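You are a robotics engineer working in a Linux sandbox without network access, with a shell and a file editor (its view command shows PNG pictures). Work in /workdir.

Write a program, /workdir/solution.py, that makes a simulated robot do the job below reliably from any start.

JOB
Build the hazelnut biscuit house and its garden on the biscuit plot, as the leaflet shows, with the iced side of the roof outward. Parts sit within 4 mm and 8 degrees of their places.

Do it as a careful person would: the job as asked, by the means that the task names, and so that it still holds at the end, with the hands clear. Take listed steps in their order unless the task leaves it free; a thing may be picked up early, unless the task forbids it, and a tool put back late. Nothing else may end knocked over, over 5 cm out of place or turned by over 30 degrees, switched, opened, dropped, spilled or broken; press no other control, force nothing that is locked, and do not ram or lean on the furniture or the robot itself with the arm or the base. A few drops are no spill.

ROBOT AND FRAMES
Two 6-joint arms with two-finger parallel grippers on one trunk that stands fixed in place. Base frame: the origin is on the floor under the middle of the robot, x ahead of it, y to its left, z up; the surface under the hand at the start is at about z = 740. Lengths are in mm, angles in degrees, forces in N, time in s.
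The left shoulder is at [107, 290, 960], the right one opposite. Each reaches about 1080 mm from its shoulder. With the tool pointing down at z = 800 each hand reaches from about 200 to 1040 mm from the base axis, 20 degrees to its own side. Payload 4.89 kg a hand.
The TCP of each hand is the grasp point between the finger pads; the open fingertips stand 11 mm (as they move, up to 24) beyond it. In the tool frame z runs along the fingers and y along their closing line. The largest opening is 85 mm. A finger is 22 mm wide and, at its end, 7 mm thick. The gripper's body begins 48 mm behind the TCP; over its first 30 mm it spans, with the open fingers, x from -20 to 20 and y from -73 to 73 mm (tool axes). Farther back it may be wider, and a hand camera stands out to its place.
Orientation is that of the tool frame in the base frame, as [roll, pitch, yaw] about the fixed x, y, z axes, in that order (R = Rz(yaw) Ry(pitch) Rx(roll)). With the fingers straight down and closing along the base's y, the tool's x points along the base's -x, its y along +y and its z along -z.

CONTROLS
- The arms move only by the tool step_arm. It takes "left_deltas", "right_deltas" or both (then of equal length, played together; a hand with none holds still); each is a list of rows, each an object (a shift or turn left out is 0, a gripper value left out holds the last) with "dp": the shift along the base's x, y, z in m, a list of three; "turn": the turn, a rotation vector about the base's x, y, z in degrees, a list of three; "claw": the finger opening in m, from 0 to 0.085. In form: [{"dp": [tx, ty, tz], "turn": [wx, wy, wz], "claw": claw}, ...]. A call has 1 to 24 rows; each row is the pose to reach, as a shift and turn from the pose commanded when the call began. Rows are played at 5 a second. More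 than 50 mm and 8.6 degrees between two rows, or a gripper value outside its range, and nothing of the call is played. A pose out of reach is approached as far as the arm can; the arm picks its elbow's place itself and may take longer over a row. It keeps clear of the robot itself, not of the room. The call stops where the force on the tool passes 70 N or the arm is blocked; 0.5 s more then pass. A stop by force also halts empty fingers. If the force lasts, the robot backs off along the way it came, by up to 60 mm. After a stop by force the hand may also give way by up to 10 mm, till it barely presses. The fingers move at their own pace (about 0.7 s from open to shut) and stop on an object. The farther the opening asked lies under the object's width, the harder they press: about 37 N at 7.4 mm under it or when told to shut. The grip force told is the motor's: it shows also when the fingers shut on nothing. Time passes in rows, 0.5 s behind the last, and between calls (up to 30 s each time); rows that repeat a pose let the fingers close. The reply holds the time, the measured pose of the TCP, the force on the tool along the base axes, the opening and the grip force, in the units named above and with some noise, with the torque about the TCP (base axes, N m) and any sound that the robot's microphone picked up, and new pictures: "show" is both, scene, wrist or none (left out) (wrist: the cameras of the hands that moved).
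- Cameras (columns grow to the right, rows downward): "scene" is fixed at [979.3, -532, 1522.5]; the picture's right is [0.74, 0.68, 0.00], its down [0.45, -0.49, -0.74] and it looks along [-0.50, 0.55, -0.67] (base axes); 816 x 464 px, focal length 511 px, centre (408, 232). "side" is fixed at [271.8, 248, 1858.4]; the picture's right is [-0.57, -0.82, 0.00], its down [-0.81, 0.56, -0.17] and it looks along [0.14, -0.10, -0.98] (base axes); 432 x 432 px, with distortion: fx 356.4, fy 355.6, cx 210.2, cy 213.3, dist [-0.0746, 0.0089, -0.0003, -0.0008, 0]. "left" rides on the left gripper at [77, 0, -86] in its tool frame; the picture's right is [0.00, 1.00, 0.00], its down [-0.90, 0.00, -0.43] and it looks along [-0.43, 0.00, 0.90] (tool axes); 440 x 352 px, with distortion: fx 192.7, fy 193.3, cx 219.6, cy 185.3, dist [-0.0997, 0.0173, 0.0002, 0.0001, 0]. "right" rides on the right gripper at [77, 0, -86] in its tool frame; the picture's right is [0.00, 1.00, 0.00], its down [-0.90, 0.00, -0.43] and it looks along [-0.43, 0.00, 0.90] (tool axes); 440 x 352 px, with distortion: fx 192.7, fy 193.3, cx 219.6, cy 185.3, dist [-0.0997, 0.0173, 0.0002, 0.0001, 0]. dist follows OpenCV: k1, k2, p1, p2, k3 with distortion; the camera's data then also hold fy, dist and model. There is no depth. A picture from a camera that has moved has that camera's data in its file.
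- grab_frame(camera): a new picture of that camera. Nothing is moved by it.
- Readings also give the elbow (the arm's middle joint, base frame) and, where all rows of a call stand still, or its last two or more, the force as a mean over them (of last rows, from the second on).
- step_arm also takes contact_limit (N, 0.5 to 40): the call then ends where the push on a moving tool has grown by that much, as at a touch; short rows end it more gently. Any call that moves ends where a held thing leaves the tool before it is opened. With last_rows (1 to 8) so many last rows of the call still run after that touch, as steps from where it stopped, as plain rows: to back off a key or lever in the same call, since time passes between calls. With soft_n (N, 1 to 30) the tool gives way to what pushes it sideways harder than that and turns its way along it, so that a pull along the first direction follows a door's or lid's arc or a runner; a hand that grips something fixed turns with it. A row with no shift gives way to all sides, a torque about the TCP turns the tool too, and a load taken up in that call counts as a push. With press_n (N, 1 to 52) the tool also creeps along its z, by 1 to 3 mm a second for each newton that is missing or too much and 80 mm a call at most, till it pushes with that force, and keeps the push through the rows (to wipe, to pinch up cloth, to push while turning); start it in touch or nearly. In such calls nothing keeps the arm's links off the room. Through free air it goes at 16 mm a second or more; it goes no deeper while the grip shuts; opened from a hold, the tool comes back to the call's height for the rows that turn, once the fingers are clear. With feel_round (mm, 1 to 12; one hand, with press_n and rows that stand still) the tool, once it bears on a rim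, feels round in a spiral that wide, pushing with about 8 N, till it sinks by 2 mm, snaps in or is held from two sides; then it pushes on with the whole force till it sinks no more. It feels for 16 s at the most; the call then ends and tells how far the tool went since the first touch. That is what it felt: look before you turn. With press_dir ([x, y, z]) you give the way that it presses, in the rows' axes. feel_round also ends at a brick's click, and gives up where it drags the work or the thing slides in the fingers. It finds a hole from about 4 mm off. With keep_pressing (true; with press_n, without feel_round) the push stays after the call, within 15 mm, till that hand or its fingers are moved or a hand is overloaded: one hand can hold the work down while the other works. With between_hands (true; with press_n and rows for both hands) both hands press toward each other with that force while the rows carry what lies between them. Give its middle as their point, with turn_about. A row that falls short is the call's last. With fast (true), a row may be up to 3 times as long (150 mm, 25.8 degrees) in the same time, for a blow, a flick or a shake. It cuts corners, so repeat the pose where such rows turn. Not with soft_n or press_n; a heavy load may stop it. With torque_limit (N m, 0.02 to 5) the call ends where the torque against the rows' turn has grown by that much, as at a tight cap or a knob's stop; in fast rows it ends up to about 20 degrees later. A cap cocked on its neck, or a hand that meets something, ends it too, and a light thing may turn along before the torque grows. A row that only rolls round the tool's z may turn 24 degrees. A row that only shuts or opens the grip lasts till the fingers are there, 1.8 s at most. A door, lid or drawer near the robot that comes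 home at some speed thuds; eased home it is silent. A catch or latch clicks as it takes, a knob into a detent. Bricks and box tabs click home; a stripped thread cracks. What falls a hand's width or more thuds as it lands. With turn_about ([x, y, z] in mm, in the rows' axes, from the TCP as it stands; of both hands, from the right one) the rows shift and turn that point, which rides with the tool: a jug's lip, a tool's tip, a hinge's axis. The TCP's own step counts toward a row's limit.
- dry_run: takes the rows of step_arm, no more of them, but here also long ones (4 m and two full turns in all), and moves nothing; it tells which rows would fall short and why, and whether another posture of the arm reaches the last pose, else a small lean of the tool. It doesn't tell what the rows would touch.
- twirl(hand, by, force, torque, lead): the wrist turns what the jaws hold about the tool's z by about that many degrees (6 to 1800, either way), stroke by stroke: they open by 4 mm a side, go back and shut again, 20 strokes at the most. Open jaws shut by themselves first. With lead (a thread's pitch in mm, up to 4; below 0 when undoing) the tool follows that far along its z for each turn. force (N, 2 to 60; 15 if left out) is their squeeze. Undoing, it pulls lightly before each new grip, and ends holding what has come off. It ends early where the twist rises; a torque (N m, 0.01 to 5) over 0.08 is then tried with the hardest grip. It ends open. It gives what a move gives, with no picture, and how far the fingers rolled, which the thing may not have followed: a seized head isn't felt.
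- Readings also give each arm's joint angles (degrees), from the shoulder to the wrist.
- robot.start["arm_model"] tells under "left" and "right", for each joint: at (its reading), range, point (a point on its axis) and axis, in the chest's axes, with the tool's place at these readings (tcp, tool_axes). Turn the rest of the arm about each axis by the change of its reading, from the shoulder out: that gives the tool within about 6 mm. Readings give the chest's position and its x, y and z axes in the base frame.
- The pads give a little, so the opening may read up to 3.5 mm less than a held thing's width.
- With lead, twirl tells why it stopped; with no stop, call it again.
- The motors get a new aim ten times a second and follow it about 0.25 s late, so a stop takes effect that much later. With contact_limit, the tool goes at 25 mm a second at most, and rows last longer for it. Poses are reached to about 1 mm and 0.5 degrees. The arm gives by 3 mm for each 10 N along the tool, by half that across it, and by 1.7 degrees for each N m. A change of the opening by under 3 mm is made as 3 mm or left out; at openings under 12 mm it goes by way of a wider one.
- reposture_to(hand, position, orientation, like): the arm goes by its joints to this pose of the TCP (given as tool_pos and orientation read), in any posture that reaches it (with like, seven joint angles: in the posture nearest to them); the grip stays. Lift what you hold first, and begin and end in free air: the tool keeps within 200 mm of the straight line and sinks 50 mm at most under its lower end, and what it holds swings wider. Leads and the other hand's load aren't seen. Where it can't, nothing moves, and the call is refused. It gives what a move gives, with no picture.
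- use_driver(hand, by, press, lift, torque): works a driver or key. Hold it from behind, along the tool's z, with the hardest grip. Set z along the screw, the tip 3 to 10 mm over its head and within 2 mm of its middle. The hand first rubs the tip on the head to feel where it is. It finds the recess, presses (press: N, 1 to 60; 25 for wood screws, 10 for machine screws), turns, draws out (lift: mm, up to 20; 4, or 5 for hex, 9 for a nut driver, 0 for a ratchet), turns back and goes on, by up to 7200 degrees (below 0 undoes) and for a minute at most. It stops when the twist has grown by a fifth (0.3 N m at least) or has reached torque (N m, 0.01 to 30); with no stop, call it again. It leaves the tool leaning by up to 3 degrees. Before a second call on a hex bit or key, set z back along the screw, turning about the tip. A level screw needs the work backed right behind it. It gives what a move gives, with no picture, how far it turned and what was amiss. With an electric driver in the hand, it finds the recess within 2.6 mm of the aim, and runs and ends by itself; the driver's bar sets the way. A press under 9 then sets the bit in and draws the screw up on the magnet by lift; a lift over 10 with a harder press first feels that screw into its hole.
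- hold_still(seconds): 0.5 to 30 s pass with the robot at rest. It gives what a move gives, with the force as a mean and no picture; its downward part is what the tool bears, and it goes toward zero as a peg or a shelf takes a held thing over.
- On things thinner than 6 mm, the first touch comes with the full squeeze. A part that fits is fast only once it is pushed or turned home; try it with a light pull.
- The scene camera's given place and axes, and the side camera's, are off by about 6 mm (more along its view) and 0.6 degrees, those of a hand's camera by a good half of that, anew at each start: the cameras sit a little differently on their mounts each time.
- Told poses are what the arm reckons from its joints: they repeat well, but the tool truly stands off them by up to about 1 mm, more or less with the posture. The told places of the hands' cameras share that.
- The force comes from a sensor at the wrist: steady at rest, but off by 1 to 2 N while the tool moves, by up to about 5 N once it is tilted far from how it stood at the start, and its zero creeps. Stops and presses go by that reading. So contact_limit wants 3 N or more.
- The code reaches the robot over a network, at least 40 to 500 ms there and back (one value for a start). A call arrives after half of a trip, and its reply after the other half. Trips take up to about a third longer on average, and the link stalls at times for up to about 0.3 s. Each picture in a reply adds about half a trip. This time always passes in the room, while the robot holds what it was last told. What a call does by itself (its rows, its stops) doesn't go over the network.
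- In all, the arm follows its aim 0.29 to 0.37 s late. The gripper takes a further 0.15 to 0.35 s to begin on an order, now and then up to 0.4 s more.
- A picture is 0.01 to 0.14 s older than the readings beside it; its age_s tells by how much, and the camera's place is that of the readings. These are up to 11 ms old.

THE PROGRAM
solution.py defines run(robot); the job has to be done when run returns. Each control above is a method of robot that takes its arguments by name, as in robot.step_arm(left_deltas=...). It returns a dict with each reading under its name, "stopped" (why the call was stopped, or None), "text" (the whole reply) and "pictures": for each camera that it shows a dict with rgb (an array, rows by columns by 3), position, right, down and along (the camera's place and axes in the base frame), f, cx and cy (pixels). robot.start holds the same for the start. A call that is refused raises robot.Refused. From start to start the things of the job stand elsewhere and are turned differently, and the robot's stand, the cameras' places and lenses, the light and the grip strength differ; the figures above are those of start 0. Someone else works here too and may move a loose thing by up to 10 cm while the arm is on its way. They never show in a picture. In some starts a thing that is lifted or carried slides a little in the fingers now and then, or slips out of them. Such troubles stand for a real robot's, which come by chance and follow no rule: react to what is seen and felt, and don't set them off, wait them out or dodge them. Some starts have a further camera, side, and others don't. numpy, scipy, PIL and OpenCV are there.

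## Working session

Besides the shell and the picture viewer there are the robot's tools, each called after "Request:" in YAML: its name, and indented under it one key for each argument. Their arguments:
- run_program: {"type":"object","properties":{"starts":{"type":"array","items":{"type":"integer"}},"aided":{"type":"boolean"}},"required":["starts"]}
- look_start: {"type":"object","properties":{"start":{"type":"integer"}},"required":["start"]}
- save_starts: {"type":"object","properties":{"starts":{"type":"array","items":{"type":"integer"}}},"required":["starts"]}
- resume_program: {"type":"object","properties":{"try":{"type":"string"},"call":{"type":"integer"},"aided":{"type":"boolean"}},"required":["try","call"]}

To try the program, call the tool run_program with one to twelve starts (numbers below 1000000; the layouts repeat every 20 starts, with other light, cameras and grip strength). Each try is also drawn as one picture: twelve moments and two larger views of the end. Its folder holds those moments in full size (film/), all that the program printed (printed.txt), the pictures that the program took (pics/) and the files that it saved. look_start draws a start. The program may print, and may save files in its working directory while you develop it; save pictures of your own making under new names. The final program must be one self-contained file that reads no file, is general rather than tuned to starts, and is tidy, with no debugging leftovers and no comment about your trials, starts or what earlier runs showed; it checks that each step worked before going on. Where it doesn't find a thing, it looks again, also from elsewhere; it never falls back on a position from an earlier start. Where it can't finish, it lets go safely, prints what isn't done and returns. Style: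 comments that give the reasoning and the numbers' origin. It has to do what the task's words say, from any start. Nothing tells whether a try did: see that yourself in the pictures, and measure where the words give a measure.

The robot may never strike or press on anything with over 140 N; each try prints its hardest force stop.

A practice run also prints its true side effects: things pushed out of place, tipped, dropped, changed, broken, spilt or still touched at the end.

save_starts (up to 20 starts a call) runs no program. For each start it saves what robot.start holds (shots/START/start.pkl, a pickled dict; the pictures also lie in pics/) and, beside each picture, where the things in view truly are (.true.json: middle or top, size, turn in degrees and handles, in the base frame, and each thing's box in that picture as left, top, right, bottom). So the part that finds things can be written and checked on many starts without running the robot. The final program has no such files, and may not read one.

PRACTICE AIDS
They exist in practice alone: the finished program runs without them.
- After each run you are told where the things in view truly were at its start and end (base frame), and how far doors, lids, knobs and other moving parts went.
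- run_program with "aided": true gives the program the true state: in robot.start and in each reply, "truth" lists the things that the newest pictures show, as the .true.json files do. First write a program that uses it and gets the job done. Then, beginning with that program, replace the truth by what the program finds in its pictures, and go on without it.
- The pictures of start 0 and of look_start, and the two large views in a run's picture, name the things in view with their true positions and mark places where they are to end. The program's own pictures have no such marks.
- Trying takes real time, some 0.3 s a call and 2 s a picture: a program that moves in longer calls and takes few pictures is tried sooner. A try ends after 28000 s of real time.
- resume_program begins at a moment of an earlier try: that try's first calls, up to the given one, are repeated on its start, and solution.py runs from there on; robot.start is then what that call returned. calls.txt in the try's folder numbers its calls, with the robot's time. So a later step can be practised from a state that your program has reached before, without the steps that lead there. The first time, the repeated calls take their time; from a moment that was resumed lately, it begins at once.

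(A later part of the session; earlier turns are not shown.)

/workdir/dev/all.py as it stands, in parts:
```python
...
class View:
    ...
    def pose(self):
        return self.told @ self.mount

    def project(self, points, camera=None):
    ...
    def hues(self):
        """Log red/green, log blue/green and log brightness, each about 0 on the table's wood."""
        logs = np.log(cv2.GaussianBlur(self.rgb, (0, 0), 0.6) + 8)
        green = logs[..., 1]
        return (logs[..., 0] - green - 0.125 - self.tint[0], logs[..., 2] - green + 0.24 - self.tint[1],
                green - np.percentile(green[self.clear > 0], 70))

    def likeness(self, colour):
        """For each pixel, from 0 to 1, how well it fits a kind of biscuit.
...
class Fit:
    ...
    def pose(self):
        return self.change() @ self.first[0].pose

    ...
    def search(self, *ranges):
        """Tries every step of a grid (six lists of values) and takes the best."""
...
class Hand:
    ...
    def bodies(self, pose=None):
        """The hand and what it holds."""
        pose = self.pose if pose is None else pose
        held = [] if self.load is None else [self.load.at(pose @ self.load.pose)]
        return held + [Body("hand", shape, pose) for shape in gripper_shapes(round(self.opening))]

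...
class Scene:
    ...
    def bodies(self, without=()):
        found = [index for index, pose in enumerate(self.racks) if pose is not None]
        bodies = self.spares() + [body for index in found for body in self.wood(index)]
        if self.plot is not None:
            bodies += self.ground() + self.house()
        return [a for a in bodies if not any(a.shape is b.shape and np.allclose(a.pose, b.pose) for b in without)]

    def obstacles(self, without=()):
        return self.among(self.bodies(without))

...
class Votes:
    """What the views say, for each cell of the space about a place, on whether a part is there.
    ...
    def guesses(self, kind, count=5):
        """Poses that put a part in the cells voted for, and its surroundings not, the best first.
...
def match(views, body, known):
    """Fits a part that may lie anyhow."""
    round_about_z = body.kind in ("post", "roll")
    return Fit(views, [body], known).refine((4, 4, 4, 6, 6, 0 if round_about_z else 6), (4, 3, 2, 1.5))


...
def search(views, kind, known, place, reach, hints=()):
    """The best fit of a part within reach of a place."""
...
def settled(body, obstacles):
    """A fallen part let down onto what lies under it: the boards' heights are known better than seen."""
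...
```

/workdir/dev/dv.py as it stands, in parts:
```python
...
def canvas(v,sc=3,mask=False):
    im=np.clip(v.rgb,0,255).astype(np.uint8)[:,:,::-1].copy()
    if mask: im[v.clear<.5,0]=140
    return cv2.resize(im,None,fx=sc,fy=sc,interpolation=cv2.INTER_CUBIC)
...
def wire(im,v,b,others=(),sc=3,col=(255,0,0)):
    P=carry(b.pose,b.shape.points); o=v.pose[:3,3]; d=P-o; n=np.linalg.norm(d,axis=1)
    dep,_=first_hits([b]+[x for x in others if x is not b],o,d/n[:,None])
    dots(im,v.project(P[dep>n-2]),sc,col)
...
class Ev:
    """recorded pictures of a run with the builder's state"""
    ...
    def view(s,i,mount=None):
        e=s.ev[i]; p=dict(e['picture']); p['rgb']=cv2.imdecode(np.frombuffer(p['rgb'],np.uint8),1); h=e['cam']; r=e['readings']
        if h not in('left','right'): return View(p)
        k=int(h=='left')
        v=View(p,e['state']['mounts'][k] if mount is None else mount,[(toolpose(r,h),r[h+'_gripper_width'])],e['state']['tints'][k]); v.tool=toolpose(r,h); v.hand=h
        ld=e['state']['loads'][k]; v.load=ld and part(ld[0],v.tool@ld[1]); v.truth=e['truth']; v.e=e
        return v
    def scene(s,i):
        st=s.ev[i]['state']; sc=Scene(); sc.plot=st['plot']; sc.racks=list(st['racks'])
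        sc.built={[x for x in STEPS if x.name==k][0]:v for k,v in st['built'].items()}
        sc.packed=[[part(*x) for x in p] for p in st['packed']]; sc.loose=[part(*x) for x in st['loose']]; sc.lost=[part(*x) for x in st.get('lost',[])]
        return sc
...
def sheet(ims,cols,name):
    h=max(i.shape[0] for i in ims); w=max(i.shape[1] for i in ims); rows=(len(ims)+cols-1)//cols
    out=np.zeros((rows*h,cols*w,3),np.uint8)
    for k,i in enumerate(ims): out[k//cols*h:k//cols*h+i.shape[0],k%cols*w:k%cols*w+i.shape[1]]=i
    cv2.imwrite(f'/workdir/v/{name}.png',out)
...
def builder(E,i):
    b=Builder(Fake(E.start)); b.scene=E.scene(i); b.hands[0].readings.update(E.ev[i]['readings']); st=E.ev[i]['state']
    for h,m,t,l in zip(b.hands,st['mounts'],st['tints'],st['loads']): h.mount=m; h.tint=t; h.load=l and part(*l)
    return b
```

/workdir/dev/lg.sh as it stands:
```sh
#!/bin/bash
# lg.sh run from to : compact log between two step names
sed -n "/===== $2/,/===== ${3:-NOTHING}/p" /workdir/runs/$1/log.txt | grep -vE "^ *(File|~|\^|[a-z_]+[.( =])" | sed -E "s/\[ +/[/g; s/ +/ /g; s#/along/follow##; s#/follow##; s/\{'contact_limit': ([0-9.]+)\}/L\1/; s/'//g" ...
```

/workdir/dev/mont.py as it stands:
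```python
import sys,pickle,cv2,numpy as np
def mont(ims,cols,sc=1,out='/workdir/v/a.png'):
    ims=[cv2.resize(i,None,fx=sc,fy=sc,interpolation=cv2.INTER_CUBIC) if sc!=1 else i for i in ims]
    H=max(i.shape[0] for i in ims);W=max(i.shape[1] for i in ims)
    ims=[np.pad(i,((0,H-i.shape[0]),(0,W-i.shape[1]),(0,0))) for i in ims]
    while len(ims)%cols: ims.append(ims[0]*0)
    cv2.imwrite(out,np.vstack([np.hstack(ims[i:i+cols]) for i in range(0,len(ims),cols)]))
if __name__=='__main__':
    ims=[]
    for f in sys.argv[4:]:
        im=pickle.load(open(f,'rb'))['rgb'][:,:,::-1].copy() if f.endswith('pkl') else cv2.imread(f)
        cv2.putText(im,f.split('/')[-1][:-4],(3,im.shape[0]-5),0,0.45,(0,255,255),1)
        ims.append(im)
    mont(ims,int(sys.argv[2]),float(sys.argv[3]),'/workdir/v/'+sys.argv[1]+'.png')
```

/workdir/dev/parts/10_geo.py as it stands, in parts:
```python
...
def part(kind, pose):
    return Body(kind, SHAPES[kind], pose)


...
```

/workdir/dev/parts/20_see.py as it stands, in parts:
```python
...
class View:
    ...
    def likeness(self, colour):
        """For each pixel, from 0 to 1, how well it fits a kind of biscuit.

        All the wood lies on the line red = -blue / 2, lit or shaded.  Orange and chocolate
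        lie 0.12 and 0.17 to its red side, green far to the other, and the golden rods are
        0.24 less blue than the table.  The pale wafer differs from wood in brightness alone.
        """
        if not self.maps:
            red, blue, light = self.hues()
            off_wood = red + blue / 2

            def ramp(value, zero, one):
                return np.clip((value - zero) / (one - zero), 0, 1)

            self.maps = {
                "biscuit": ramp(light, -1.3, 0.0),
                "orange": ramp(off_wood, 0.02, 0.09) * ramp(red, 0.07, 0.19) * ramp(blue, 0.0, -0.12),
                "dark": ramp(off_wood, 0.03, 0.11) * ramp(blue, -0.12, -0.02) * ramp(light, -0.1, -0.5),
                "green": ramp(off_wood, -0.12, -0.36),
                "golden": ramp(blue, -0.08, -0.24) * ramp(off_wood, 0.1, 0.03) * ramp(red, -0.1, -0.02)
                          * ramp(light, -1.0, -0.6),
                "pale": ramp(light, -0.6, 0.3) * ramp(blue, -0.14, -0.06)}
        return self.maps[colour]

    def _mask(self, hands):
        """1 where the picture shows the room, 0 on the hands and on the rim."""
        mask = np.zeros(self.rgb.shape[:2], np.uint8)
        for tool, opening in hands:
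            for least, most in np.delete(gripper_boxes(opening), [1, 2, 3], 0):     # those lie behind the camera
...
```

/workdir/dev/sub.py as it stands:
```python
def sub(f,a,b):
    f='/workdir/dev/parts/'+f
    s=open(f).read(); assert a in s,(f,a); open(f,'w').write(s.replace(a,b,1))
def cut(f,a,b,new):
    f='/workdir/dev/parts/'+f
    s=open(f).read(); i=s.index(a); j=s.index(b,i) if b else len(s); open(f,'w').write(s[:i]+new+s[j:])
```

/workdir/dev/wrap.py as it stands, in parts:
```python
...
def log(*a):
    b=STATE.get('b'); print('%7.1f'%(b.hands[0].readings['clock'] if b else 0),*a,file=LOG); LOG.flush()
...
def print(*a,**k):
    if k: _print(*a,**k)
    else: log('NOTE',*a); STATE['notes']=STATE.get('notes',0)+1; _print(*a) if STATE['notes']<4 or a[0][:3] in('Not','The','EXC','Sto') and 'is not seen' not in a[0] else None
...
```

View /workdir/runs/021_start9/film.png

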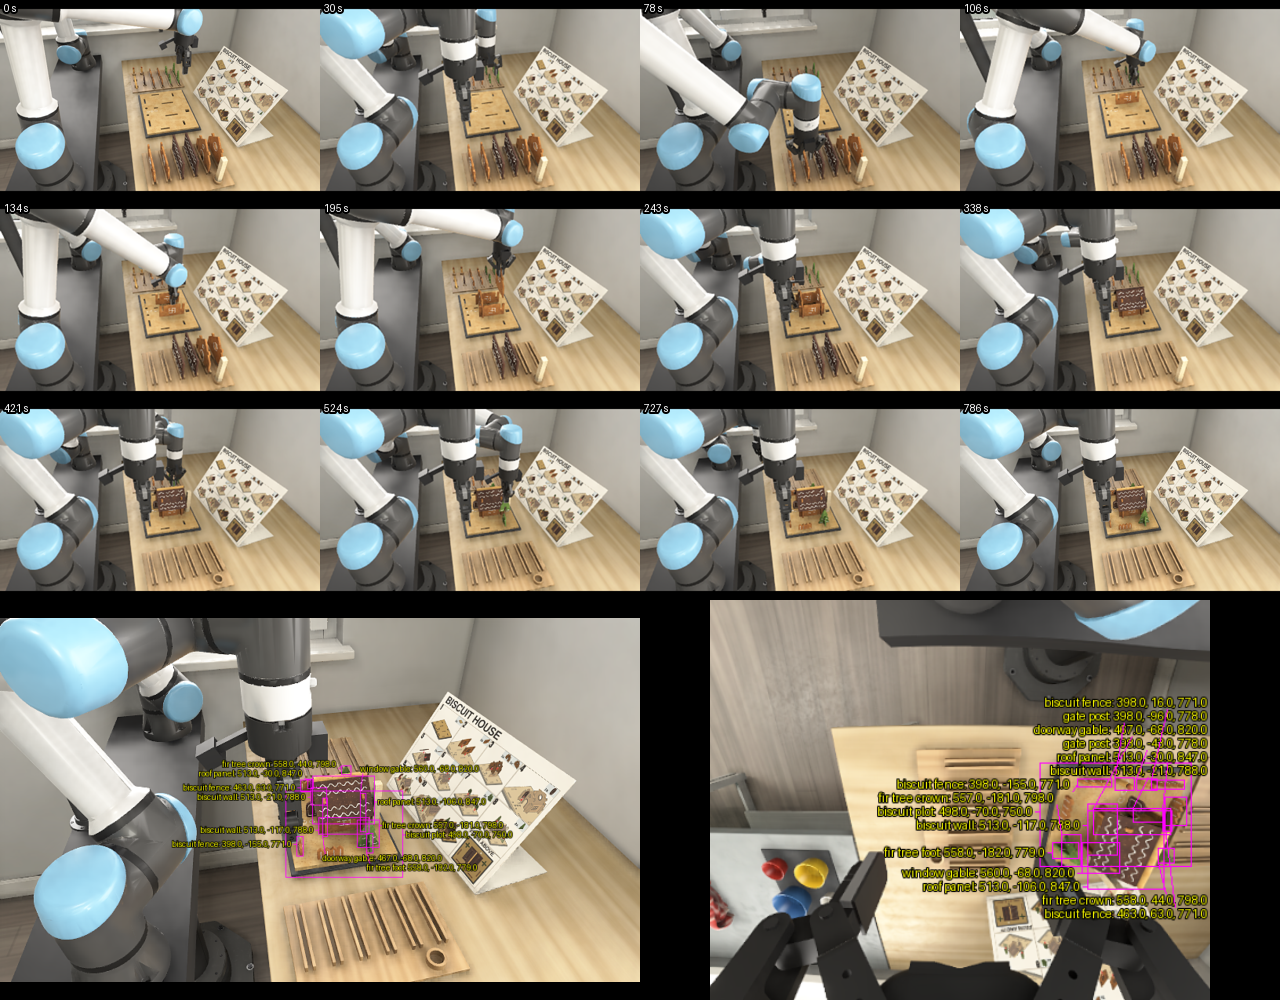

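```bash
cd /workdir/dev; python3 sm.py '021*'; ls ../runs/021_start9 ../runs/021_start9/film
```

```text
021_start13
70 left wall: f(.86/142) g6.8|4 P(1.00/322) rins!0 f(.81/192)
110 right wall: f(.92/138) g6.8|5 P(1.00/271) rins f(.83/234) f(.80/186)
142 doorway gable: f(.69/120) g6.8|5 P(.99/240) rins rins!1 f(.84/147) f(.91/111) f(.72/142)
181 window gable: f(.77/118) g6.8|28 P(1.00/199) rins rins f(.81/73) f(.82/72) f(.80/168) f(.70/140)
219 door: f(.92/34) g6.8|28 P(-1.6,1.2,0.4,0,0,-0.1 .99/106) lins!1 f(.66/69) f(.90/66) f(.67/158) f(.80/61) f(.82/45)
258 left roof panel: f(.84/109) g6.8|5 P(1.6,-1.0,-0.1,0,0,-0.1 1.00/102) rins f(.54/51) f(.57/100) f(.51/119) f(.61/131) f(.85/33) f(.72/169)
299 right roof panel: f(.89/134) g6.8|4 P(1.00/105) rins f(.00/0) f(.00/0) f(.67/33) f(-1.5,-0.3,0.4,0.3,-0.7,-0.3 .63/27) f(.64/6) f(.70/286) f(.79/147)
329 ridge roll: f(.85/168) g11.6|1 g11.6|0 g9.6|7 P(-1.5,1.9,0.3,0,0,-0.1 1.00/264) lins f(.00/0) f(.00/0) f(.80/29) f(.92/24) f(1.00/4) f(.88/155) f(1.6,-0.9,0.2,0,0.2,0.1 .91/165) f(1.00/185)
368 chimney: f(.86/69) g17.9|2 g17.9|3 P(2.6,-0.9,-0.2,0,0,-0.1 .88/182) rins f(.00/0) f(.00/0) f(.00/0) f(.63/40) f(.00/0) f(.60/109) f(2.3,-0.8,0.1,-1.4,0.5,0.1 .93/126) f(.89/84) f(-0.4,-0.1,-1.9,0.5,0.6,0.1 .86/66)
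410 left fir foot: f(.87/53) g6.8|6 P(-1.6,0.8,0.2,0,0,0 .91/81) lins!0 f(.89/6) f(.00/0) f(.82/11) f(.55/22) f(.00/0) f(.81/165) f(.00/0) f(.00/0) f(.00/0) f(.78/81)
447 right fir foot: f(.75/62) g6.8|28 P(1.00/94) lins f(.00/0) f(.00/0) f(.84/19) f(.81/21) f(.00/0) f(.00/0) f(.96/181) f(.00/0) f(.86/53) f(.00/0) f(.82/82)
484 left fir crown: f(.74/55) g6.8|6 P(.99/145) lins lins!-1 f(.71/15) f(.00/0) f(.77/24) f(.78/37) f(.00/0) f(.95/164) f(.61/31) f(.99/76) f(.75/44) f(.79/47) f(.84/26) f(.77/80)
522 right fir crown: f(.89/58) g6.4|27 P(.98/79) lins lins!1 f(.00/0) f(.74/15) f(-1.6,-0.8,-0.2,-0.5,1.1,0.2 .79/26) f(-1.8,-0.9,0.8,0.2,0.3,-0.3 .79/36) f(.00/0) f(-0.1,-0.4,-0.1,-2.0,0,0.1 .77/60) f(2.6,-1.0,0.7,-0.8,0.4,0.1 .91/168) f(.93/80) f(-0.3,-1.1,-1.6,-0.6,0.4,-0.4 .82/63) f(.00/0) f(.79/56) f(.91/44) f(.81/65)
559 left side fence: f(.87/56) g6.8|27 P(1.00/121) lins!-1 P(.99/53) W(-0.4,0,-3.4,0,-2.9,0 .73/19) lins f(.91/21) f(1.00/24) f(.82/28) f(1.00/6) f(1.00/30) f(.90/118) f(.76/8) f(1.00/11) f(.00/0) f(.89/25) f(.00/0) f(.95/14) f(1.00/10) f(.94/67)
608 right side fence: f(.83/59) g6.8|28 P(1.00/47) lins f(.00/0) f(.75/16) f(.73/19) f(.80/10) f(.00/0) f(.00/0) f(1.8,-1.6,0.6,-0.1,0.1,0.1 .93/126) f(.90/10) f(.00/0) f(.00/0) f(.69/54) f(.00/0) f(.61/56) f(.00/0) f(.91/73)
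645 left front fence: f(.96/53) g6.8|28 P(1.00/60) lins f(.81/10) f(.00/0) f(.58/58) f(.00/0) f(.79/41) f(.95/128) f(.00/0) f(.00/0) f(.00/0) f(.83/53) f(.00/0) f(.84/52) f(.00/0) f(.95/61) f(.00/0) f(.91/67)
682 right front fence: f(.91/53) g6.8|27 P(1.00/57) lins f(.00/0) f(1.00/10) f(.74/62) f(.00/2) f(.57/28) f(.00/0) f(.92/138) f(.00/0) f(.00/0) f(.00/0) f(.84/58) f(.00/0) f(.86/53) f(.00/0) f(.97/63) f(.00/0) f(-0.2,0.1,-1.6,-0.3,0.1,-0.1 .95/61)
717 left gate post: f(.94/62) g11.6|2 g11.6|3 P(1.00/21) lins!0 f(.00/0) f(.00/0) f(.67/27) f(.00/0) f(.99/20) f(.70/95) f(.91/57) f(.89/40) f(.00/0) f(.00/0) f(.00/0) f(.00/0) f(.00/0) f(.88/82) f(.91/48) f(.95/55) f(.92/70) f(.88/83)
757 right gate post: f(.93/60) g12.0|0 g11.6|13 P(.83/28) lins f(.00/0) f(.00/0) f(.63/28) f(.00/0) f(.90/25) f(.96/59) f(.80/104) f(.85/34) f(.00/0) f(.00/0) f(.00/0) f(.00/0) f(.00/0) f(.95/48) f(.95/80) f(.96/55) f(.86/68) f(.92/77) f(.90/83) P(2.3,-1.1,0.3,0.1,0,0 .98/494) f(.90/22) f(.91/24) f(.62/128) f(.72/51) f(.67/51) f(.84/317) f(1.2,-1.7,0.4,0,0.2,0.1 .81/368) f(.94/323) f(0.4,0.3,-1.8,0.1,0.1,-0.2 .76/127) f(.72/53) f(.80/61) f(.81/128) f(.84/131) f(0.6,0.4,-1.6,0,0.4,0.4 .92/110) f(.84/127) f(-0.2,0.3,-2.2,0,0,0.5 .85/97) f(-0.6,0.5,-2.5,0.5,0.1,-0.2 .87/115) f(.83/127) f(.93/144) <<The house and its garden are built.>>
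021_start3
81 left wall: f(.83/145) g6.8|5 P(1.00/312) rins!-1 P(.97/112) W(.95/99) rins P(.96/112) W(.97/79) f(.85/184)
142 right wall: f(.88/135) g6.8|6 P(1.00/273) rins!-0 P(.99/116) W(.96/96) rins P(.99/117) W(1.00/71) f(.86/208) f(.85/182)
194 doorway gable: f(.42/122) g6.8|7 P(.99/238) rins rins!0 f(.80/142) f(.87/109) f(.61/138)
239 window gable: f(.72/114) g6.8|5 P(1.00/181) rins rins f(.56/89) f(.77/74) f(.75/164) f(.60/138)
284 door: f(.93/34) g6.8|7 <<the door slipped out of the fingers>> <<Door: the door slipped out of the fingers.>> P(2.9,-0.6,0.8,0.1,0,-0.2 .99/844) f(4.3,1.5,0.5,0.2,-1.1,0.2 .05/160) f(-4.5,1.1,-3.0,0.7,1.5,2.4 .60/155) f(-5.4,-0.8,-2.8,3.5,-1.1,0.3 .59/154) f(-5.1,-1.1,-2.3,-2.4,0.3,-3.6 .63/143) f(-3.9,-3.1,2.0,4.3,2.2,4.6 .46/144) f(-6.3,0.8,-1.4,6.6,1.0,2.0 .52/154) f(.63/144) f(.63/144) f(2.1,-0.3,0.6,0.3,-1.1,1.0 .01/375) f(0.7,-0.2,0.1,-1.3,-1.5,3.4 .45/346) f(-4.0,1.2,-3.4,-1.1,-2.0,-3.7 .41/373) f(-5.8,-0.8,-2.2,2.8,-2.0,-2.5 .43/344) f(-1.0,0.9,-0.2,1.2,2.3,-6.7 .28/370) f(-1.9,0.2,-3.0,-0.5,4.7,-0.1 .44/388) f(-1.5,0.8,-0.8,-3.0,1.9,0.8 .30/365) f(-0.5,0,1.1,0.1,-4.4,0.5 .54/386) f(0.5,0,1.1,-0.1,4.4,0.5 .54/386)
375 door: <<no hold fits on the door>> <<Door: no hold fits on the door.>>
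394 door: <<no hold fits on the door>> <<Door: no hold fits on the door.>>
394 door: <<no hold fits on the door>> <<Door: no hold fits on the door.>>
394 door: <<no hold fits on the door>> <<Door: no hold fits on the door.>>
394 door: <<no hold fits on the door>> <<Door: no hold fits on the door.>>
394 door: <<no hold fits on the door>> <<Door: no hold fits on the door.>>
394 door: <<no hold fits on the door>> <<Door: no hold fits on the door.>>
394 door: <<no hold fits on the door>> <<Door: no hold fits on the door.>>
394 door: <<no hold fits on the door>> <<Door: no hold fits on the door.>> <<Not done: door, left roof panel, right roof panel, ridge roll, chimney, left fir foot, right fir foot, left fir crown, right fir crown, left side fence, right side fence, left front fence, right front fence, left gate post, right gate post.>>
021_start9
67 left wall: f(.93/138) g6.8|5 P(1.00/315) rins f(.87/168)
105 right wall: f(.93/135) g6.8|4 P(1.00/273) rins f(.91/219) f(.90/187)
137 doorway gable: f(.58/120) g6.8|5 P(.98/236) rins rins f(.66/164) f(.97/109) f(.69/142)
175 window gable: f(.79/115) g6.5|26 P(1.00/183) rins rins!1 f(.57/97) f(.80/74) f(.77/180) f(.70/140)
212 door: f(.93/33) g6.8|5 P(1.00/96) lins!1 f(.74/66) f(.91/70) f(.68/160) f(.90/37) f(.89/45)
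250 left roof panel: f(.84/132) g6.8|26 P(1.00/103) rins f(.66/42) f(1.0,-1.8,0.2,2.0,-0.3,-0.1 .61/99) f(.36/111) f(.58/129) f(.63/34) f(.65/158)
289 right roof panel: f(-0.7,-0.9,-1.7,-0.1,-0.1,-0.1 .76/130) g6.8|26 P(1.00/116) rins f(.00/0) f(.00/0) f(.57/45) f(.69/27) f(.97/11) f(-0.1,0.5,-2.1,-0.5,0,-0.1 .90/284) f(-0.1,-2.0,-0.6,0.1,0,0 .90/121)
319 ridge roll: f(.82/158) g11.2|0 g10.8|2 g9.5|7 P(1.00/264) lins f(.00/0) f(.00/0) f(.63/39) f(.78/25) f(1.00/4) f(.88/150) f(0,-1.8,0.4,0,0,0 .90/156) f(.99/183)
356 chimney: f(.84/65) g18.0|2 g18.0|3 P(1.00/141) rins f(.00/0) f(.00/0) f(.00/0) f(.74/30) f(.00/0) f(-0.9,1.6,-0.5,-0.3,0,0 .67/114) f(0.1,-1.8,0.8,-0.2,0.1,0 .89/127) f(.98/89) f(-0.4,-0.4,-1.9,0.6,0.3,0.3 .79/64)
398 left fir foot: f(.88/61) g6.8|5 P(-0.5,-1.7,0.1,0,0,0 .97/92) lins!1 f(.95/5) f(.00/0) f(.64/11) f(.73/22) f(.00/0) f(.96/162) f(.00/0) f(.00/0) f(.00/0) f(.78/83)
432 right fir foot: f(.81/53) g6.5|27 P(.97/97) lins!1 f(.00/0) f(.92/9) f(1.00/9) f(.60/25) f(.00/0) f(.00/0) f(.90/173) f(.00/0) f(.97/56) f(.00/0) f(.78/81)
468 left fir crown: f(.84/53) g6.8|27 P(1.00/137) lins lins!1 f(.73/14) f(.00/0) f(.78/34) f(.93/35) f(.00/0) f(-0.6,1.8,-1.4,-0.6,-0.2,0.2 .92/166) f(.27/55) f(-0.8,-0.7,-1.6,0.7,0.2,0 .98/66) f(-0.2,-1.6,-0.4,0.1,-0.7,0.4 .72/48) f(.74/45) f(1.00/24) f(0.1,1.3,1.6,0.1,0.3,-0.3 .73/76)
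503 right fir crown: f(.86/54) g6.8|7 P(1.00/138) lins lins!1 f(.00/0) f(.67/12) f(.82/34) f(-1.6,0.6,0.4,0.2,0.7,-0.1 .78/31) f(.00/0) f(.53/70) f(0.2,-1.8,1.2,0.3,0,0 .94/174) f(1.00/88) f(.80/73) f(.00/0) f(.84/43) f(.89/41) f(.81/70)
539 left side fence: f(.89/55) g6.8|4 P(1.00/121) lins f(.89/25) f(.96/23) f(.91/32) f(1.00/7) f(.99/35) f(.82/118) f(.92/13) f(.95/19) f(.00/0) f(.92/20) f(.00/0) f(1.00/13) f(.86/14) f(0,0.8,-1.9,-0.4,0,0.2 .96/56)
572 right side fence: f(.88/55) g6.8|4 P(.95/52) lins!-0 f(.00/0) f(1.00/18) f(.76/18) f(.80/10) f(.00/0) f(.00/0) f(.94/149) f(.92/13) f(.00/0) f(.00/0) f(.75/54) f(.00/0) f(.78/61) f(.00/0) f(.91/68)
607 left front fence: f(.95/54) g6.8|4 P(1.00/62) lins f(.74/10) f(.00/0) f(.69/60) f(1.00/2) f(.79/41) f(.90/133) f(.00/0) f(.00/0) f(.00/0) f(.80/53) f(.00/0) f(0,2.0,0.6,0.1,-0.1,0.6 .87/51) f(.00/0) f(.91/63) f(.00/0) f(.90/72)
643 right front fence: f(.90/52) g6.8|4 P(1.00/65) lins!0 f(.00/0) f(1.00/10) f(.66/65) f(.40/5) f(.61/29) f(.00/0) f(.94/144) f(.00/0) f(.00/0) f(.00/0) f(.92/61) f(.00/0) f(.84/53) f(.00/0) f(.94/55) f(.00/0) f(.92/69)
677 left gate post: f(.95/63) g12.0|1 g11.5|11 P(.88/53) lins!0 f(.00/0) f(1.00/2) f(.69/28) f(.00/0) f(.96/21) f(.90/96) f(.99/60) f(.96/45) f(.00/0) f(.00/0) f(.00/0) f(.00/0) f(.00/0) f(.94/80) f(.98/54) f(.92/67) f(.95/66) f(.84/81)
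718 right gate post: f(.92/64) g12.0|2 g12.0|2 g12.0|3 P(1.00/52) lins f(.00/0) f(.00/0) f(.77/28) f(.00/0) f(.89/21) f(.91/60) f(.86/96) f(.96/38) f(.00/0) f(.00/0) f(.00/0) f(.00/0) f(.00/0) f(.95/46) f(.99/75) f(.94/69) f(.92/62) f(.84/74) f(.89/81) P(.99/492) f(1.00/21) f(.98/22) f(.64/129) f(.60/53) f(.65/52) f(.81/333) f(-0.3,-1.6,1.3,0.2,-0.1,0.2 .84/318) f(.93/356) f(.73/145) f(.75/62) f(.79/60) f(.80/130) f(.85/133) f(.74/134) f(.89/120) f(.86/116) f(.91/117) f(.86/124) f(.95/129) <<The house and its garden are built.>>
../runs/021_start9:
calls.txt
events.pkl
film
film.png
log.txt
pics
printed.txt
solution.py

../runs/021_start9/film:
00_0s.png
01_30s.png
02_78s.png
03_106s.png
04_134s.png
05_195s.png
06_243s.png
07_338s.png
08_421s.png
09_524s.png
10_727s.png
11_786s.png
```

```bash
cd /workdir/dev; W=200 ./lg.sh 021_start3 "door" | head -60 | grep -v " fit "
```

```text
 194.6 ===== doorway gable
 194.6 #81 r views 12 dp [57.1 -334.88 33.8 ] -> [621.9 -410.4 912.3] [-179.6 0. 97.6] F [0. 0.3 0.2] w 21.8 0.1 
 200.2 #82 picture 30 right seize/close_views/views/view
 200.2 #83 r views 5 dp [-89.25 -10.67 0.2 ] -> [532.8 -420.3 912.4] [179.9 0.1 97.3] F [0.9 -0.3 0.2] w 21.8 0.0 
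 202.8 #84 picture 31 right seize/close_views/views/view
 202.8 #85 r travel 5 dp [40.12 39.83 -12.11] -> [572.9 -380.7 900.5] [179.9 0.1 97.3] F [0.2 -0.9 0.4] w 21.8 0.0 
 205.7 #86 r seize/feel 13 dp [0.02 0.23 -48.21] L5 -> [572.8 -380.7 852. ] [179.9 0.1 97.3] F [0.3 0.2 0.5] w 21.8 0.2 
 209.4 #87 r grip/fingers 2 dp [0. 0. 0.] -> [572.8 -380.7 852.1] [179.9 0.1 97.8] F [0.3 0. 0.5] w 6.8 7.1 
 211.2 #88 r straight 6 dp [0. 0. 53.19] -> [572.5 -380.5 905.7] [179.9 0.1 97.8] F [0.7 0.4 -1.2] w 6.8 7.8 
 213.5 #89 r bring 18 dp [-87.47 318.13 68.8 ] -> [485.1 -62.7 974.2] [179.9 0. 82.5] F [0. -0.8 -0.4] w 6.8 7.5 
 218.5 #90 picture 32 right run/work/build/view
 218.5 #91 r insert/feel 24 dp [-0.72 0.24 -63.98] L3 -> [484.8 -62.5 910.4] [179.9 -0.1 82.5] F [0.4 0. -0.4] w 6.8 7.5 
 225.1 #92 r insert/feel 20 dp [-0.42 0.04 -47.59] L3 -> [484.4 -62.5 864.1] [-179.8 0.2 82.9] F [0.5 -0.2 0.4] w 6.8 8.1 stopped in row 20 (right hand): the force on the tool changed by as much as wa
 230.4 #93 r let_go/fingers 2 dp [0. 0. 0.] -> [484.4 -62.5 864.1] [-179.8 0.2 82.9] F [0.6 0.1 0.4] w 13.6 0.0 
 232.3 #94 r straight 8 dp [0.2 0.16 52.19] -> [484.2 -62.4 916.2] [-179.8 0.2 82.9] F [0. 0. -0.3] w 13.6 0.1 
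 235.0 #95 r views 5 dp [-48.55 -29.09 8.18] -> [435.8 -91.3 924.1] [-179.8 0.2 82.9] F [0.7 0.4 0.1] w 20.7 0.1 
 237.1 #96 picture 33 right build/close_views/views/view
 237.1 #97 r views 5 dp [89.16 -11.31 -0.04] -> [525.1 -102.8 924.3] [-179.7 0.2 82.9] F [-0.1 0.2 0.1] w 20.7 0.0 
 239.7 #98 picture 34 right build/close_views/views/view
 239.7 ===== window gable
 239.7 #99 r views 11 dp [58.13 -311.7 -11.8 ] -> [583.1 -414.5 912.9] [179.9 -0.1 97.4] F [0.3 0.4 -0.6] w 20.7 0.1 
 245.3 #100 picture 35 right seize/close_views/views/view
 245.3 #101 r views 5 dp [89.38 11.59 -0.4 ] -> [672.2 -402.7 912.1] [179.9 -0.1 97.4] F [-0.2 -0.3 -0.2] w 20.7 0.0 
 248.1 #102 picture 36 right seize/close_views/views/view
 248.1 #103 r travel 5 dp [-49.41 28.96 -12.36] -> [622.9 -373.5 900.1] [-179.9 0.3 97.4] F [0.2 -0.2 0.3] w 20.7 0.2 
 250.9 #104 r seize/feel 13 dp [-0.07 -0.31 -48.36] L5 -> [623.1 -374. 851.6] [-179.9 0.3 97.4] F [0.1 -0.6 0.4] w 20.7 0.0 
 254.6 #105 r grip/fingers 2 dp [0. 0. 0.] -> [623.1 -373.9 851.6] [179.9 0. 97. ] F [-0.2 -0.4 0.8] w 6.8 5.0 
 256.7 #106 r straight 6 dp [0. 0. 53.14] -> [622.7 -373.8 904.5] [179.9 0. 97. ] F [0.1 -0.5 -1.6] w 6.8 5.4 
 258.9 #107 r bring 17 dp [-47.06 299.7 70. ] -> [576.4 -74.3 974.2] [-179.9 0. 82.9] F [0.4 -0.5 -0.5] w 6.8 5.5 
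 263.7 #108 picture 37 right run/work/build/view
 263.7 #109 r insert/feel 24 dp [-0.33 0.45 -63.93] L3 -> [575.6 -74. 910.7] [-179.9 -0.1 82.8] F [0.3 -0.6 -0.2] w 6.8 4.7 
 270.2 #110 r insert/feel 20 dp [0.47 0.15 -47.84] L3 -> [576. -73.9 863.5] [180. 0. 82.3] F [-0.2 0. 1.8] w 6.8 5.2 
 275.3 #111 r let_go/fingers 2 dp [0. 0. 0.] -> [576. -74. 863.3] [180. -0.1 82.3] F [0.1 0. 0.6] w 13.6 0.0 
 277.2 #112 r straight 8 dp [-0.01 -0.09 52.14] -> [575.5 -74. 915.4] [180. -0.1 82.3] F [0.1 0.1 -0.4] w 13.6 0.1 
 279.8 #113 r views 5 dp [-48.78 -28.56 8.1 ] -> [528.1 -102.1 923.3] [180. -0.1 82.3] F [0.9 0.3 -0.3] w 20.7 0.1 
 282.0 #114 picture 38 right build/close_views/views/view
 282.0 #115 r views 5 dp [87.8 -12.51 0.2 ] -> [615.4 -115.3 923.4] [-179.9 -0.1 82.3] F [-0.4 -0.3 0.2] w 20.7 0.2 
 284.8 #116 picture 39 right build/close_views/views/view
 284.8 ===== door
 284.8 #117 r travel 15 dp [-265.4 -314.7 176.6] -> [349.5 -429.5 1099.7] [179.7 0.2 -179.9] F [0.4 -0.1 -0.7] w 84.7 0.0 
 291.1 #118 l views 17 dp [26.66 -289.5 -265.66] -> [377. 140.7 834. ] [-179.7 -22. 89.5] F [1.8 0. 0.6] w 21.8 0.0 
 295.6 #119 picture 40 left seize/close_views/views/view
 295.6 #120 l views 5 dp [89.76 -0.27 0.24] -> [466.8 141.1 834.1] [179.8 -21.8 89.7] F [0.4 0.4 1.1] w 21.8 0.0 
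 298.3 #121 picture 41 left seize/close_views/views/view
 298.3 #122 l travel 6 dp [-44.4 39.5 -5.95] -> [422.4 180.2 828.2] [180. -22.2 89.6] F [1. 0.2 1.5] w 21.8 0.0 
 301.3 #123 l seize/feel 10 dp [0.11 15.19 -36.69] L5 -> [422.9 195.7 791.5] [180. -22.2 89.6] F [0.7 0.8 1.4] w 21.8 0.0 
 304.4 #124 l grip/fingers 2 dp [0. 0. 0.] -> [422.9 195.7 791.5] [180. -22.2 89.6] F [0.5 0.9 1.5] w 6.8 6.9 
 306.2 #125 l straight 5 dp [0. 0. 44.6] -> [422.2 195.8 836.5] [180. -22.2 89.6] F [0.6 0. 0.8] w 6.8 6.8 
```

```bash
cd /workdir/dev; cat > lg.sh <<'E'
#!/bin/bash
# lg.sh run from to : compact log between two robot times
awk -v a=$2 -v b=${3:-99999} '$1+0>=a && $1+0<=b && $1 ~ /^[0-9.]+$/' /workdir/runs/$1/log.txt | sed -E "s/\[ +/[/g; s/ +/ /g; s#/along/follow##; s#/follow##; s/\{'contact_limit': ([0-9.]+)\}/L\1/; s/'//g; s/dp \[[^]]*\] //; s/stopped in row ([0-9]+) \([a-z ]*\): the force on the tool changed.*/TOUCH \1/" | { [ -n "$F" ] && cat || grep -v " fit "; } | cut -c1-${W:-190}
E
W=260 ./lg.sh 021_start3 306 345
```

```text
 306.2 #125 l straight 5 -> [422.2 195.8 836.5] [180. -22.2 89.6] F [0.6 0. 0.8] w 6.8 6.8 
 308.2 #126 l bring 24 -> [421.7 73.6 840.5] [-179.9 -14.6 43.6] F [0.3 0.4 0.7] w 5.1 0.1 stopped in row 9 (left hand): the held thing left the tool; the commanded pose is now the measured one 
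 311.2 !!!!! TROUBLE the door slipped out of the fingers
 311.2 NOTE Door: the door slipped out of the fingers.
 311.2 #127 l free_hands/fingers 2 -> [421.4 73.5 840.2] [180. -14.5 43.5] F [-0.1 0.5 1. ] w 9.9 0.1 
 312.9 #128 l straight 9 -> [413.4 65.6 924.6] [180. -14.5 43.5] F [-0.4 0.4 0.3] w 9.9 0.1 
 315.8 #129 l views 22 -> [468.2 78.1 941.5] [-179.9 0. 179.9] F [-0.8 -0.1 0.5] w 85.3 0.0 
 321.3 #130 picture 42 left find/look_about/views/view
 321.3 #131 l views 13 -> [453.6 -40.1 901.5] [159.7 -22.7 134.3] F [1.8 0.8 0.6] w 85.3 0.0 
 325.6 #132 picture 43 left find/look_about/views/view
 325.6 #133 l views 15 -> [553.3 78.4 896.4] [179.9 -29.8 -179.9] F [2.1 -0.2 0.9] w 85.3 0.0 
 330.3 #134 picture 44 left find/look_about/views/view
 330.3 #135 l views 8 -> [468.1 168.7 917.7] [-150. 0.3 179.9] F [-0.2 -0.4 -0.4] w 85.3 0.0 
 333.6 #136 picture 45 left find/look_about/views/view
 333.6 #137 l views 8 -> [371.5 78. 937.7] [-179.9 29.8 -179.7] F [-1.4 -0.2 1.7] w 85.3 0.1 
 336.9 #138 picture 46 left find/look_about/views/view
 336.9 #139 l views 7 -> [441.7 77.6 838.9] [179.8 0. 179.8] F [-0.3 0.2 1.5] w 85.3 0.0 
```

```bash
cd /workdir/dev; python3 - <<'E'
from dv import *
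E=Ev('021_start3'); n=len(E.ev); print(n)
b=builder(E,n-1)
views=[E.view(i) for i in range(42,n)]
t=time.time()
fit=search(views,'door',b.scene.bodies(),b.scene.lost[0].centre,100,[b.scene.lost[0]]); print(time.time()-t,fit.support,fit.seen)
body=part('door',fit.pose); print(fit.pose); s=settled(body,b.scene.obstacles()); print(s.pose)
pickle.dump(s.pose,open('door3.pkl','wb'))
ims=[]
for i in (42,47,48,50):
    v=E.view(i); im=canvas(v,3); wire(im,v,s,b.scene.bodies(),3); c=(v.project(s.centre)*3).astype(int)
    ims.append(im[max(c[1]-220,0):c[1]+220,max(c[0]-280,0):c[0]+280])
sheet(ims,2,'a')
E
```

```text
52
11.68691873550415 0.4629129533724438 372.2628944110843
[[ -0.3    0.95  -0.04 386.69]
 [  0.08  -0.01  -1.    95.57]
 [ -0.95  -0.3   -0.08 747.24]
 [  0.     0.     0.     1.  ]]
[[ -0.3    0.95  -0.04 386.69]
 [  0.08  -0.01  -1.    95.57]
 [ -0.95  -0.3   -0.08 747.24]
 [  0.     0.     0.     1.  ]]
```

View /workdir/v/a.png

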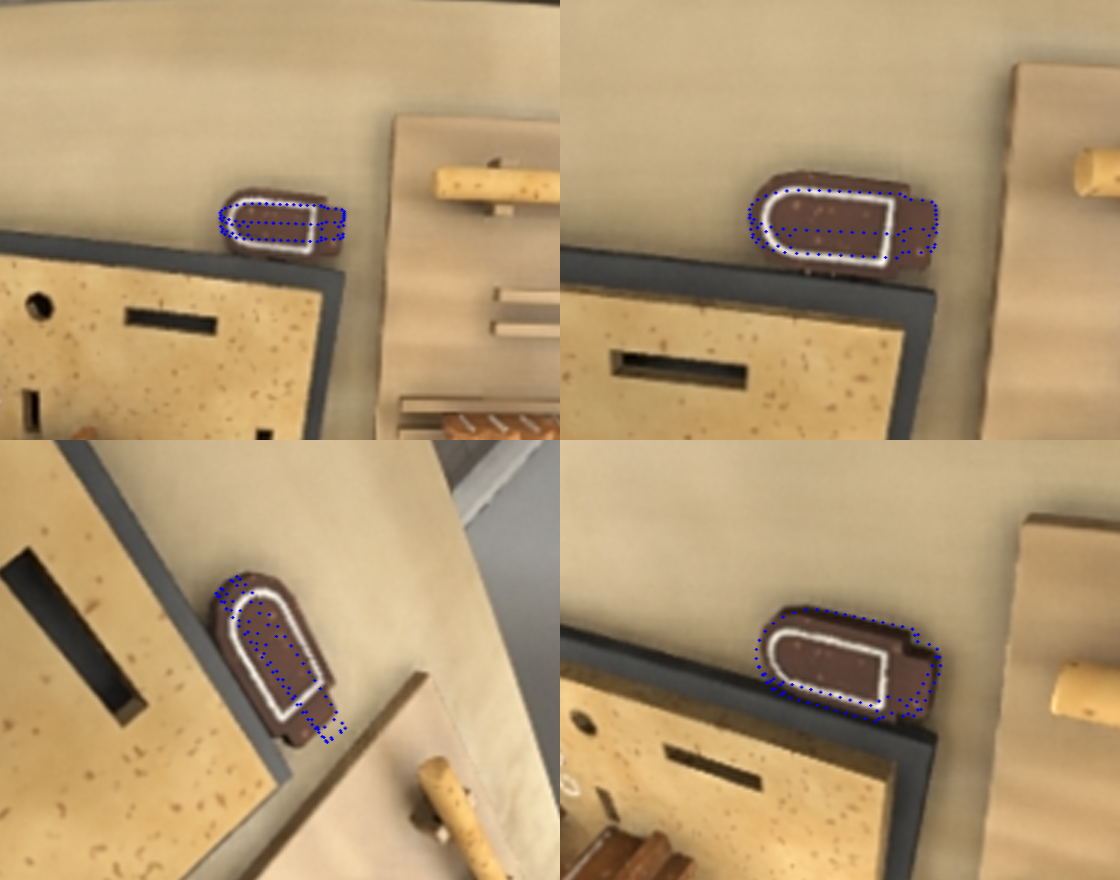

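```bash
cd /workdir/dev; python3 - <<'E'
from dv import *
E=Ev('021_start3'); n=len(E.ev)
b=builder(E,n-1)
views=[E.view(i) for i in range(42,n)]
V=Votes(views,'door',b.scene.bodies(),np.array([385,80.]),60)
G=V.guesses('door')
for g,s in G:
    f=match(views,g,b.scene.bodies()); print(round(s,2),g.centre,g.pose[2,:3],'->',f.step[:6],f.support,f.seen)
ims=[]
for i in (47,48,50):
    v=E.view(i); im=canvas(v,2); wire(im,v,G[0][0],b.scene.bodies(),2); c=(v.project(G[0][0].centre)*2).astype(int)
    cr=lambda im:im[max(c[1]-110,0):c[1]+110,max(c[0]-140,0):c[0]+140]
    ims.append(cr(im))
    r,bl,l=v.hues()
    for m in (v.likeness('dark'),bl*2+.5,(r+bl/2)*3+.3): ims.append(cr(cv2.resize(np.dstack([np.clip(m*255,0,255).astype(np.uint8)]*3),None,fx=2,fy=2)))
sheet(ims,4,'a')
E
```

```text
0.66 [388.2  80.9 752.1] [ 0.97 -0.26 -0.  ] -> [-4.4   0.28 -2.63  3.22 -2.97 -2.65] 0.39618768799213083 370.22792878062853
0.65 [387.82  81.1  752.67] [0.96 0.28 0.05] -> [-5.56 -0.5  -2.73  0.75 -1.64 -4.47] 0.45452140968518584 347.15187110927667
0.63 [388.12  79.59 752.57] [ 0.96 -0.22 -0.18] -> [-3.87  0.2   0.53 -4.4  -6.48  1.14] 0.3484628086792586 365.6170932517912
0.61 [386.63  79.25 751.35] [ 0.89 -0.46 -0.  ] -> [-3.22  1.29 -1.23 -2.25  7.18  5.23] 0.43127847593035906 383.7094098060932
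0.61 [390.01  80.9  751.67] [ 0.91  0.41 -0.11] -> [-5.25 -2.3  -2.17  3.6  -0.58  2.05] 0.40742381006009387 335.53094226847907
```

View /workdir/v/a.png

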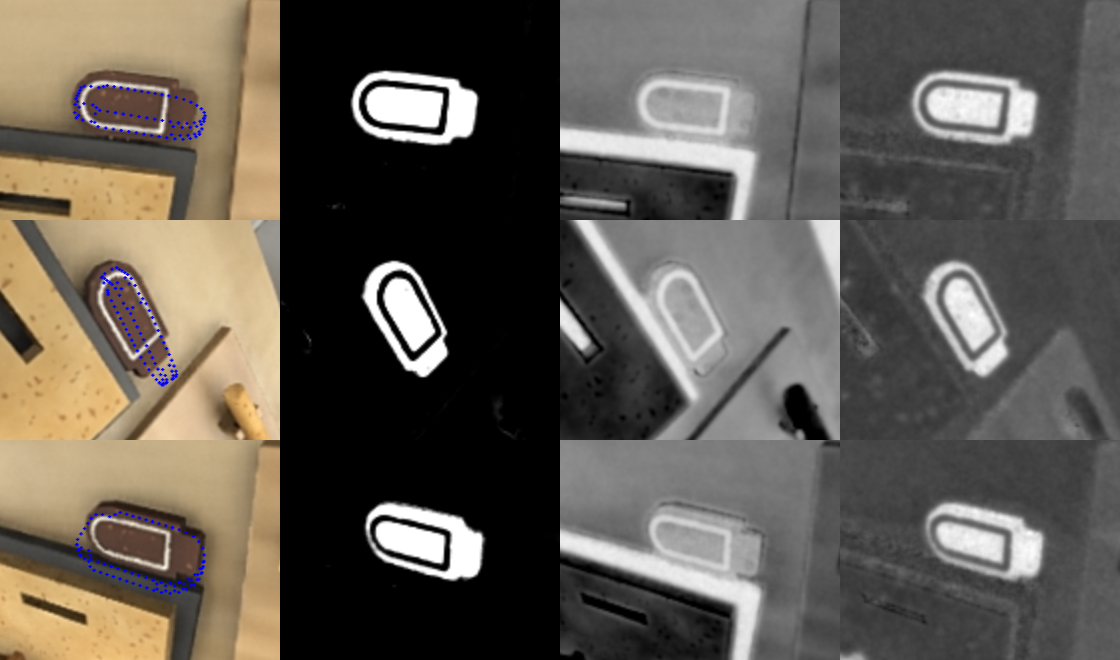

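```bash
cd /workdir/runs; for d in 018_* 021_*; do echo $d $(stat -c '%w' $d/solution.py | cut -c12-19) $(stat -c '%w' $d/log.txt | cut -c12-19) $(stat -c '%y' $d/log.txt | cut -c12-19) $(stat -c '%y' $d/film.png | cut -c12-19) $(ls $d/pics | wc -l); done; nproc; free -g | head -2; du -sh /workdir/runs; df -h /workdir | tail -1
```

```text
018_start0 08:56:35 08:56:38 09:01:33 00:00:00 100
018_start1 08:56:35 08:56:40 09:01:38 00:00:00 100
018_start11 08:56:49 08:56:51 09:03:35 00:00:00 104
018_start12 08:56:52 08:56:56 09:02:11 00:00:00 100
018_start13 08:56:52 08:56:56 09:01:55 00:00:00 100
018_start2 08:56:22 08:56:23 09:03:35 00:00:00 104
018_start3 08:56:35 08:56:39 09:02:59 00:00:00 108
018_start4 08:56:22 08:56:23 09:01:57 00:00:00 100
018_start5 08:56:50 08:56:55 09:02:44 00:00:00 106
018_start6 08:56:22 08:56:23 09:02:11 00:00:00 100
018_start7 08:56:22 08:56:23 08:59:37 00:00:00 72
018_start9 08:56:36 08:56:40 09:01:41 00:00:00 100
021_start13 09:49:41 09:49:44 10:02:23 00:00:00 242
021_start3 09:49:41 09:49:44 09:55:30 00:00:00 112
021_start9 09:49:42 09:49:44 10:01:51 00:00:00 240
2
               total        used        free      shared  buff/cache   available
Mem:               3           0           3           0           0           3
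1.8G	/workdir/runs
/dev/vda        252G  3.3G   78G   4% /
```

```bash
cd /workdir/dev; python3 - <<'E'
from sub import *
sub('20_see.py','''                "pale": ramp(light, -0.6, 0.3) * ramp(blue, -0.14, -0.06)}
''','''                "pale": ramp(light, -0.6, 0.3) * ramp(blue, -0.14, -0.06)}
            # White lines of icing, 2 mm wide, belong to the biscuit on both sides of them.
            white = cv2.dilate(ramp(blue, 0.0, 0.08) * ramp(light, -0.8, -0.45), np.ones((3, 3)))
            for name in ("orange", "dark", "green"):
                closed = cv2.morphologyEx(self.maps[name], cv2.MORPH_CLOSE, np.ones((7, 7)))
                self.maps[name] = np.maximum(self.maps[name], np.minimum(closed, white))
''')
E
python3 - <<'E'
from dv import *
E=Ev('021_start3'); n=len(E.ev)
b=builder(E,n-1)
views=[E.view(i) for i in range(42,n)]
V=Votes(views,'door',b.scene.bodies(),np.array([385,80.]),60)
G=V.guesses('door')
for g,s in G:
    f=match(views,g,b.scene.bodies()); print(round(s,2),g.centre,g.pose[2,:3],'->',f.step[:6],f.support,f.seen)
ims=[]
E2=Ev('021_start9')
for v,cs in ((E.view(47),['dark']),(E2.view(len(E2.ev)-2),['dark','orange','green']),(E2.view(6),['orange','dark','green']),(E2.view(13),['orange','dark'])):
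    ims.append(canvas(v,1))
    for c in cs: ims.append(np.dstack([np.clip(v.likeness(c)*255,0,255).astype(np.uint8)]*3))
sheet([i[:250] for i in ims[2:]],4,'a')
E
```

```text
1.0 [388.47  80.4  744.49] [ 0.23 -0.97  0.05] -> [ 0.01 -1.31 -1.63 -3.    3.76 -0.96] 0.7137438775006534 329.57128959626687
0.99 [388.91  78.55 745.96] [ 0.49 -0.87  0.01] -> [-0.9  -0.39  0.1   1.31 -1.78 10.45] 0.7184299184046644 330.3461456642457
0.99 [387.85  78.27 742.66] [-0.    1.    0.02] -> [ 0.33  1.18  0.51  0.49  1.22 -3.52] 0.920010732898312 308.8738182640682
0.98 [387.5   80.22 745.22] [-0.12  0.99 -0.11] -> [-0.94 -0.26 -1.49 -5.06 -3.02 -3.27] 0.7116549599503961 335.9038674533307
0.98 [387.67  77.61 745.2 ] [ 0.24 -0.96 -0.11] -> [-0.74  1.48 -0.03  6.41 -0.59  6.94] 0.9269626695257556 304.2540043275352
```

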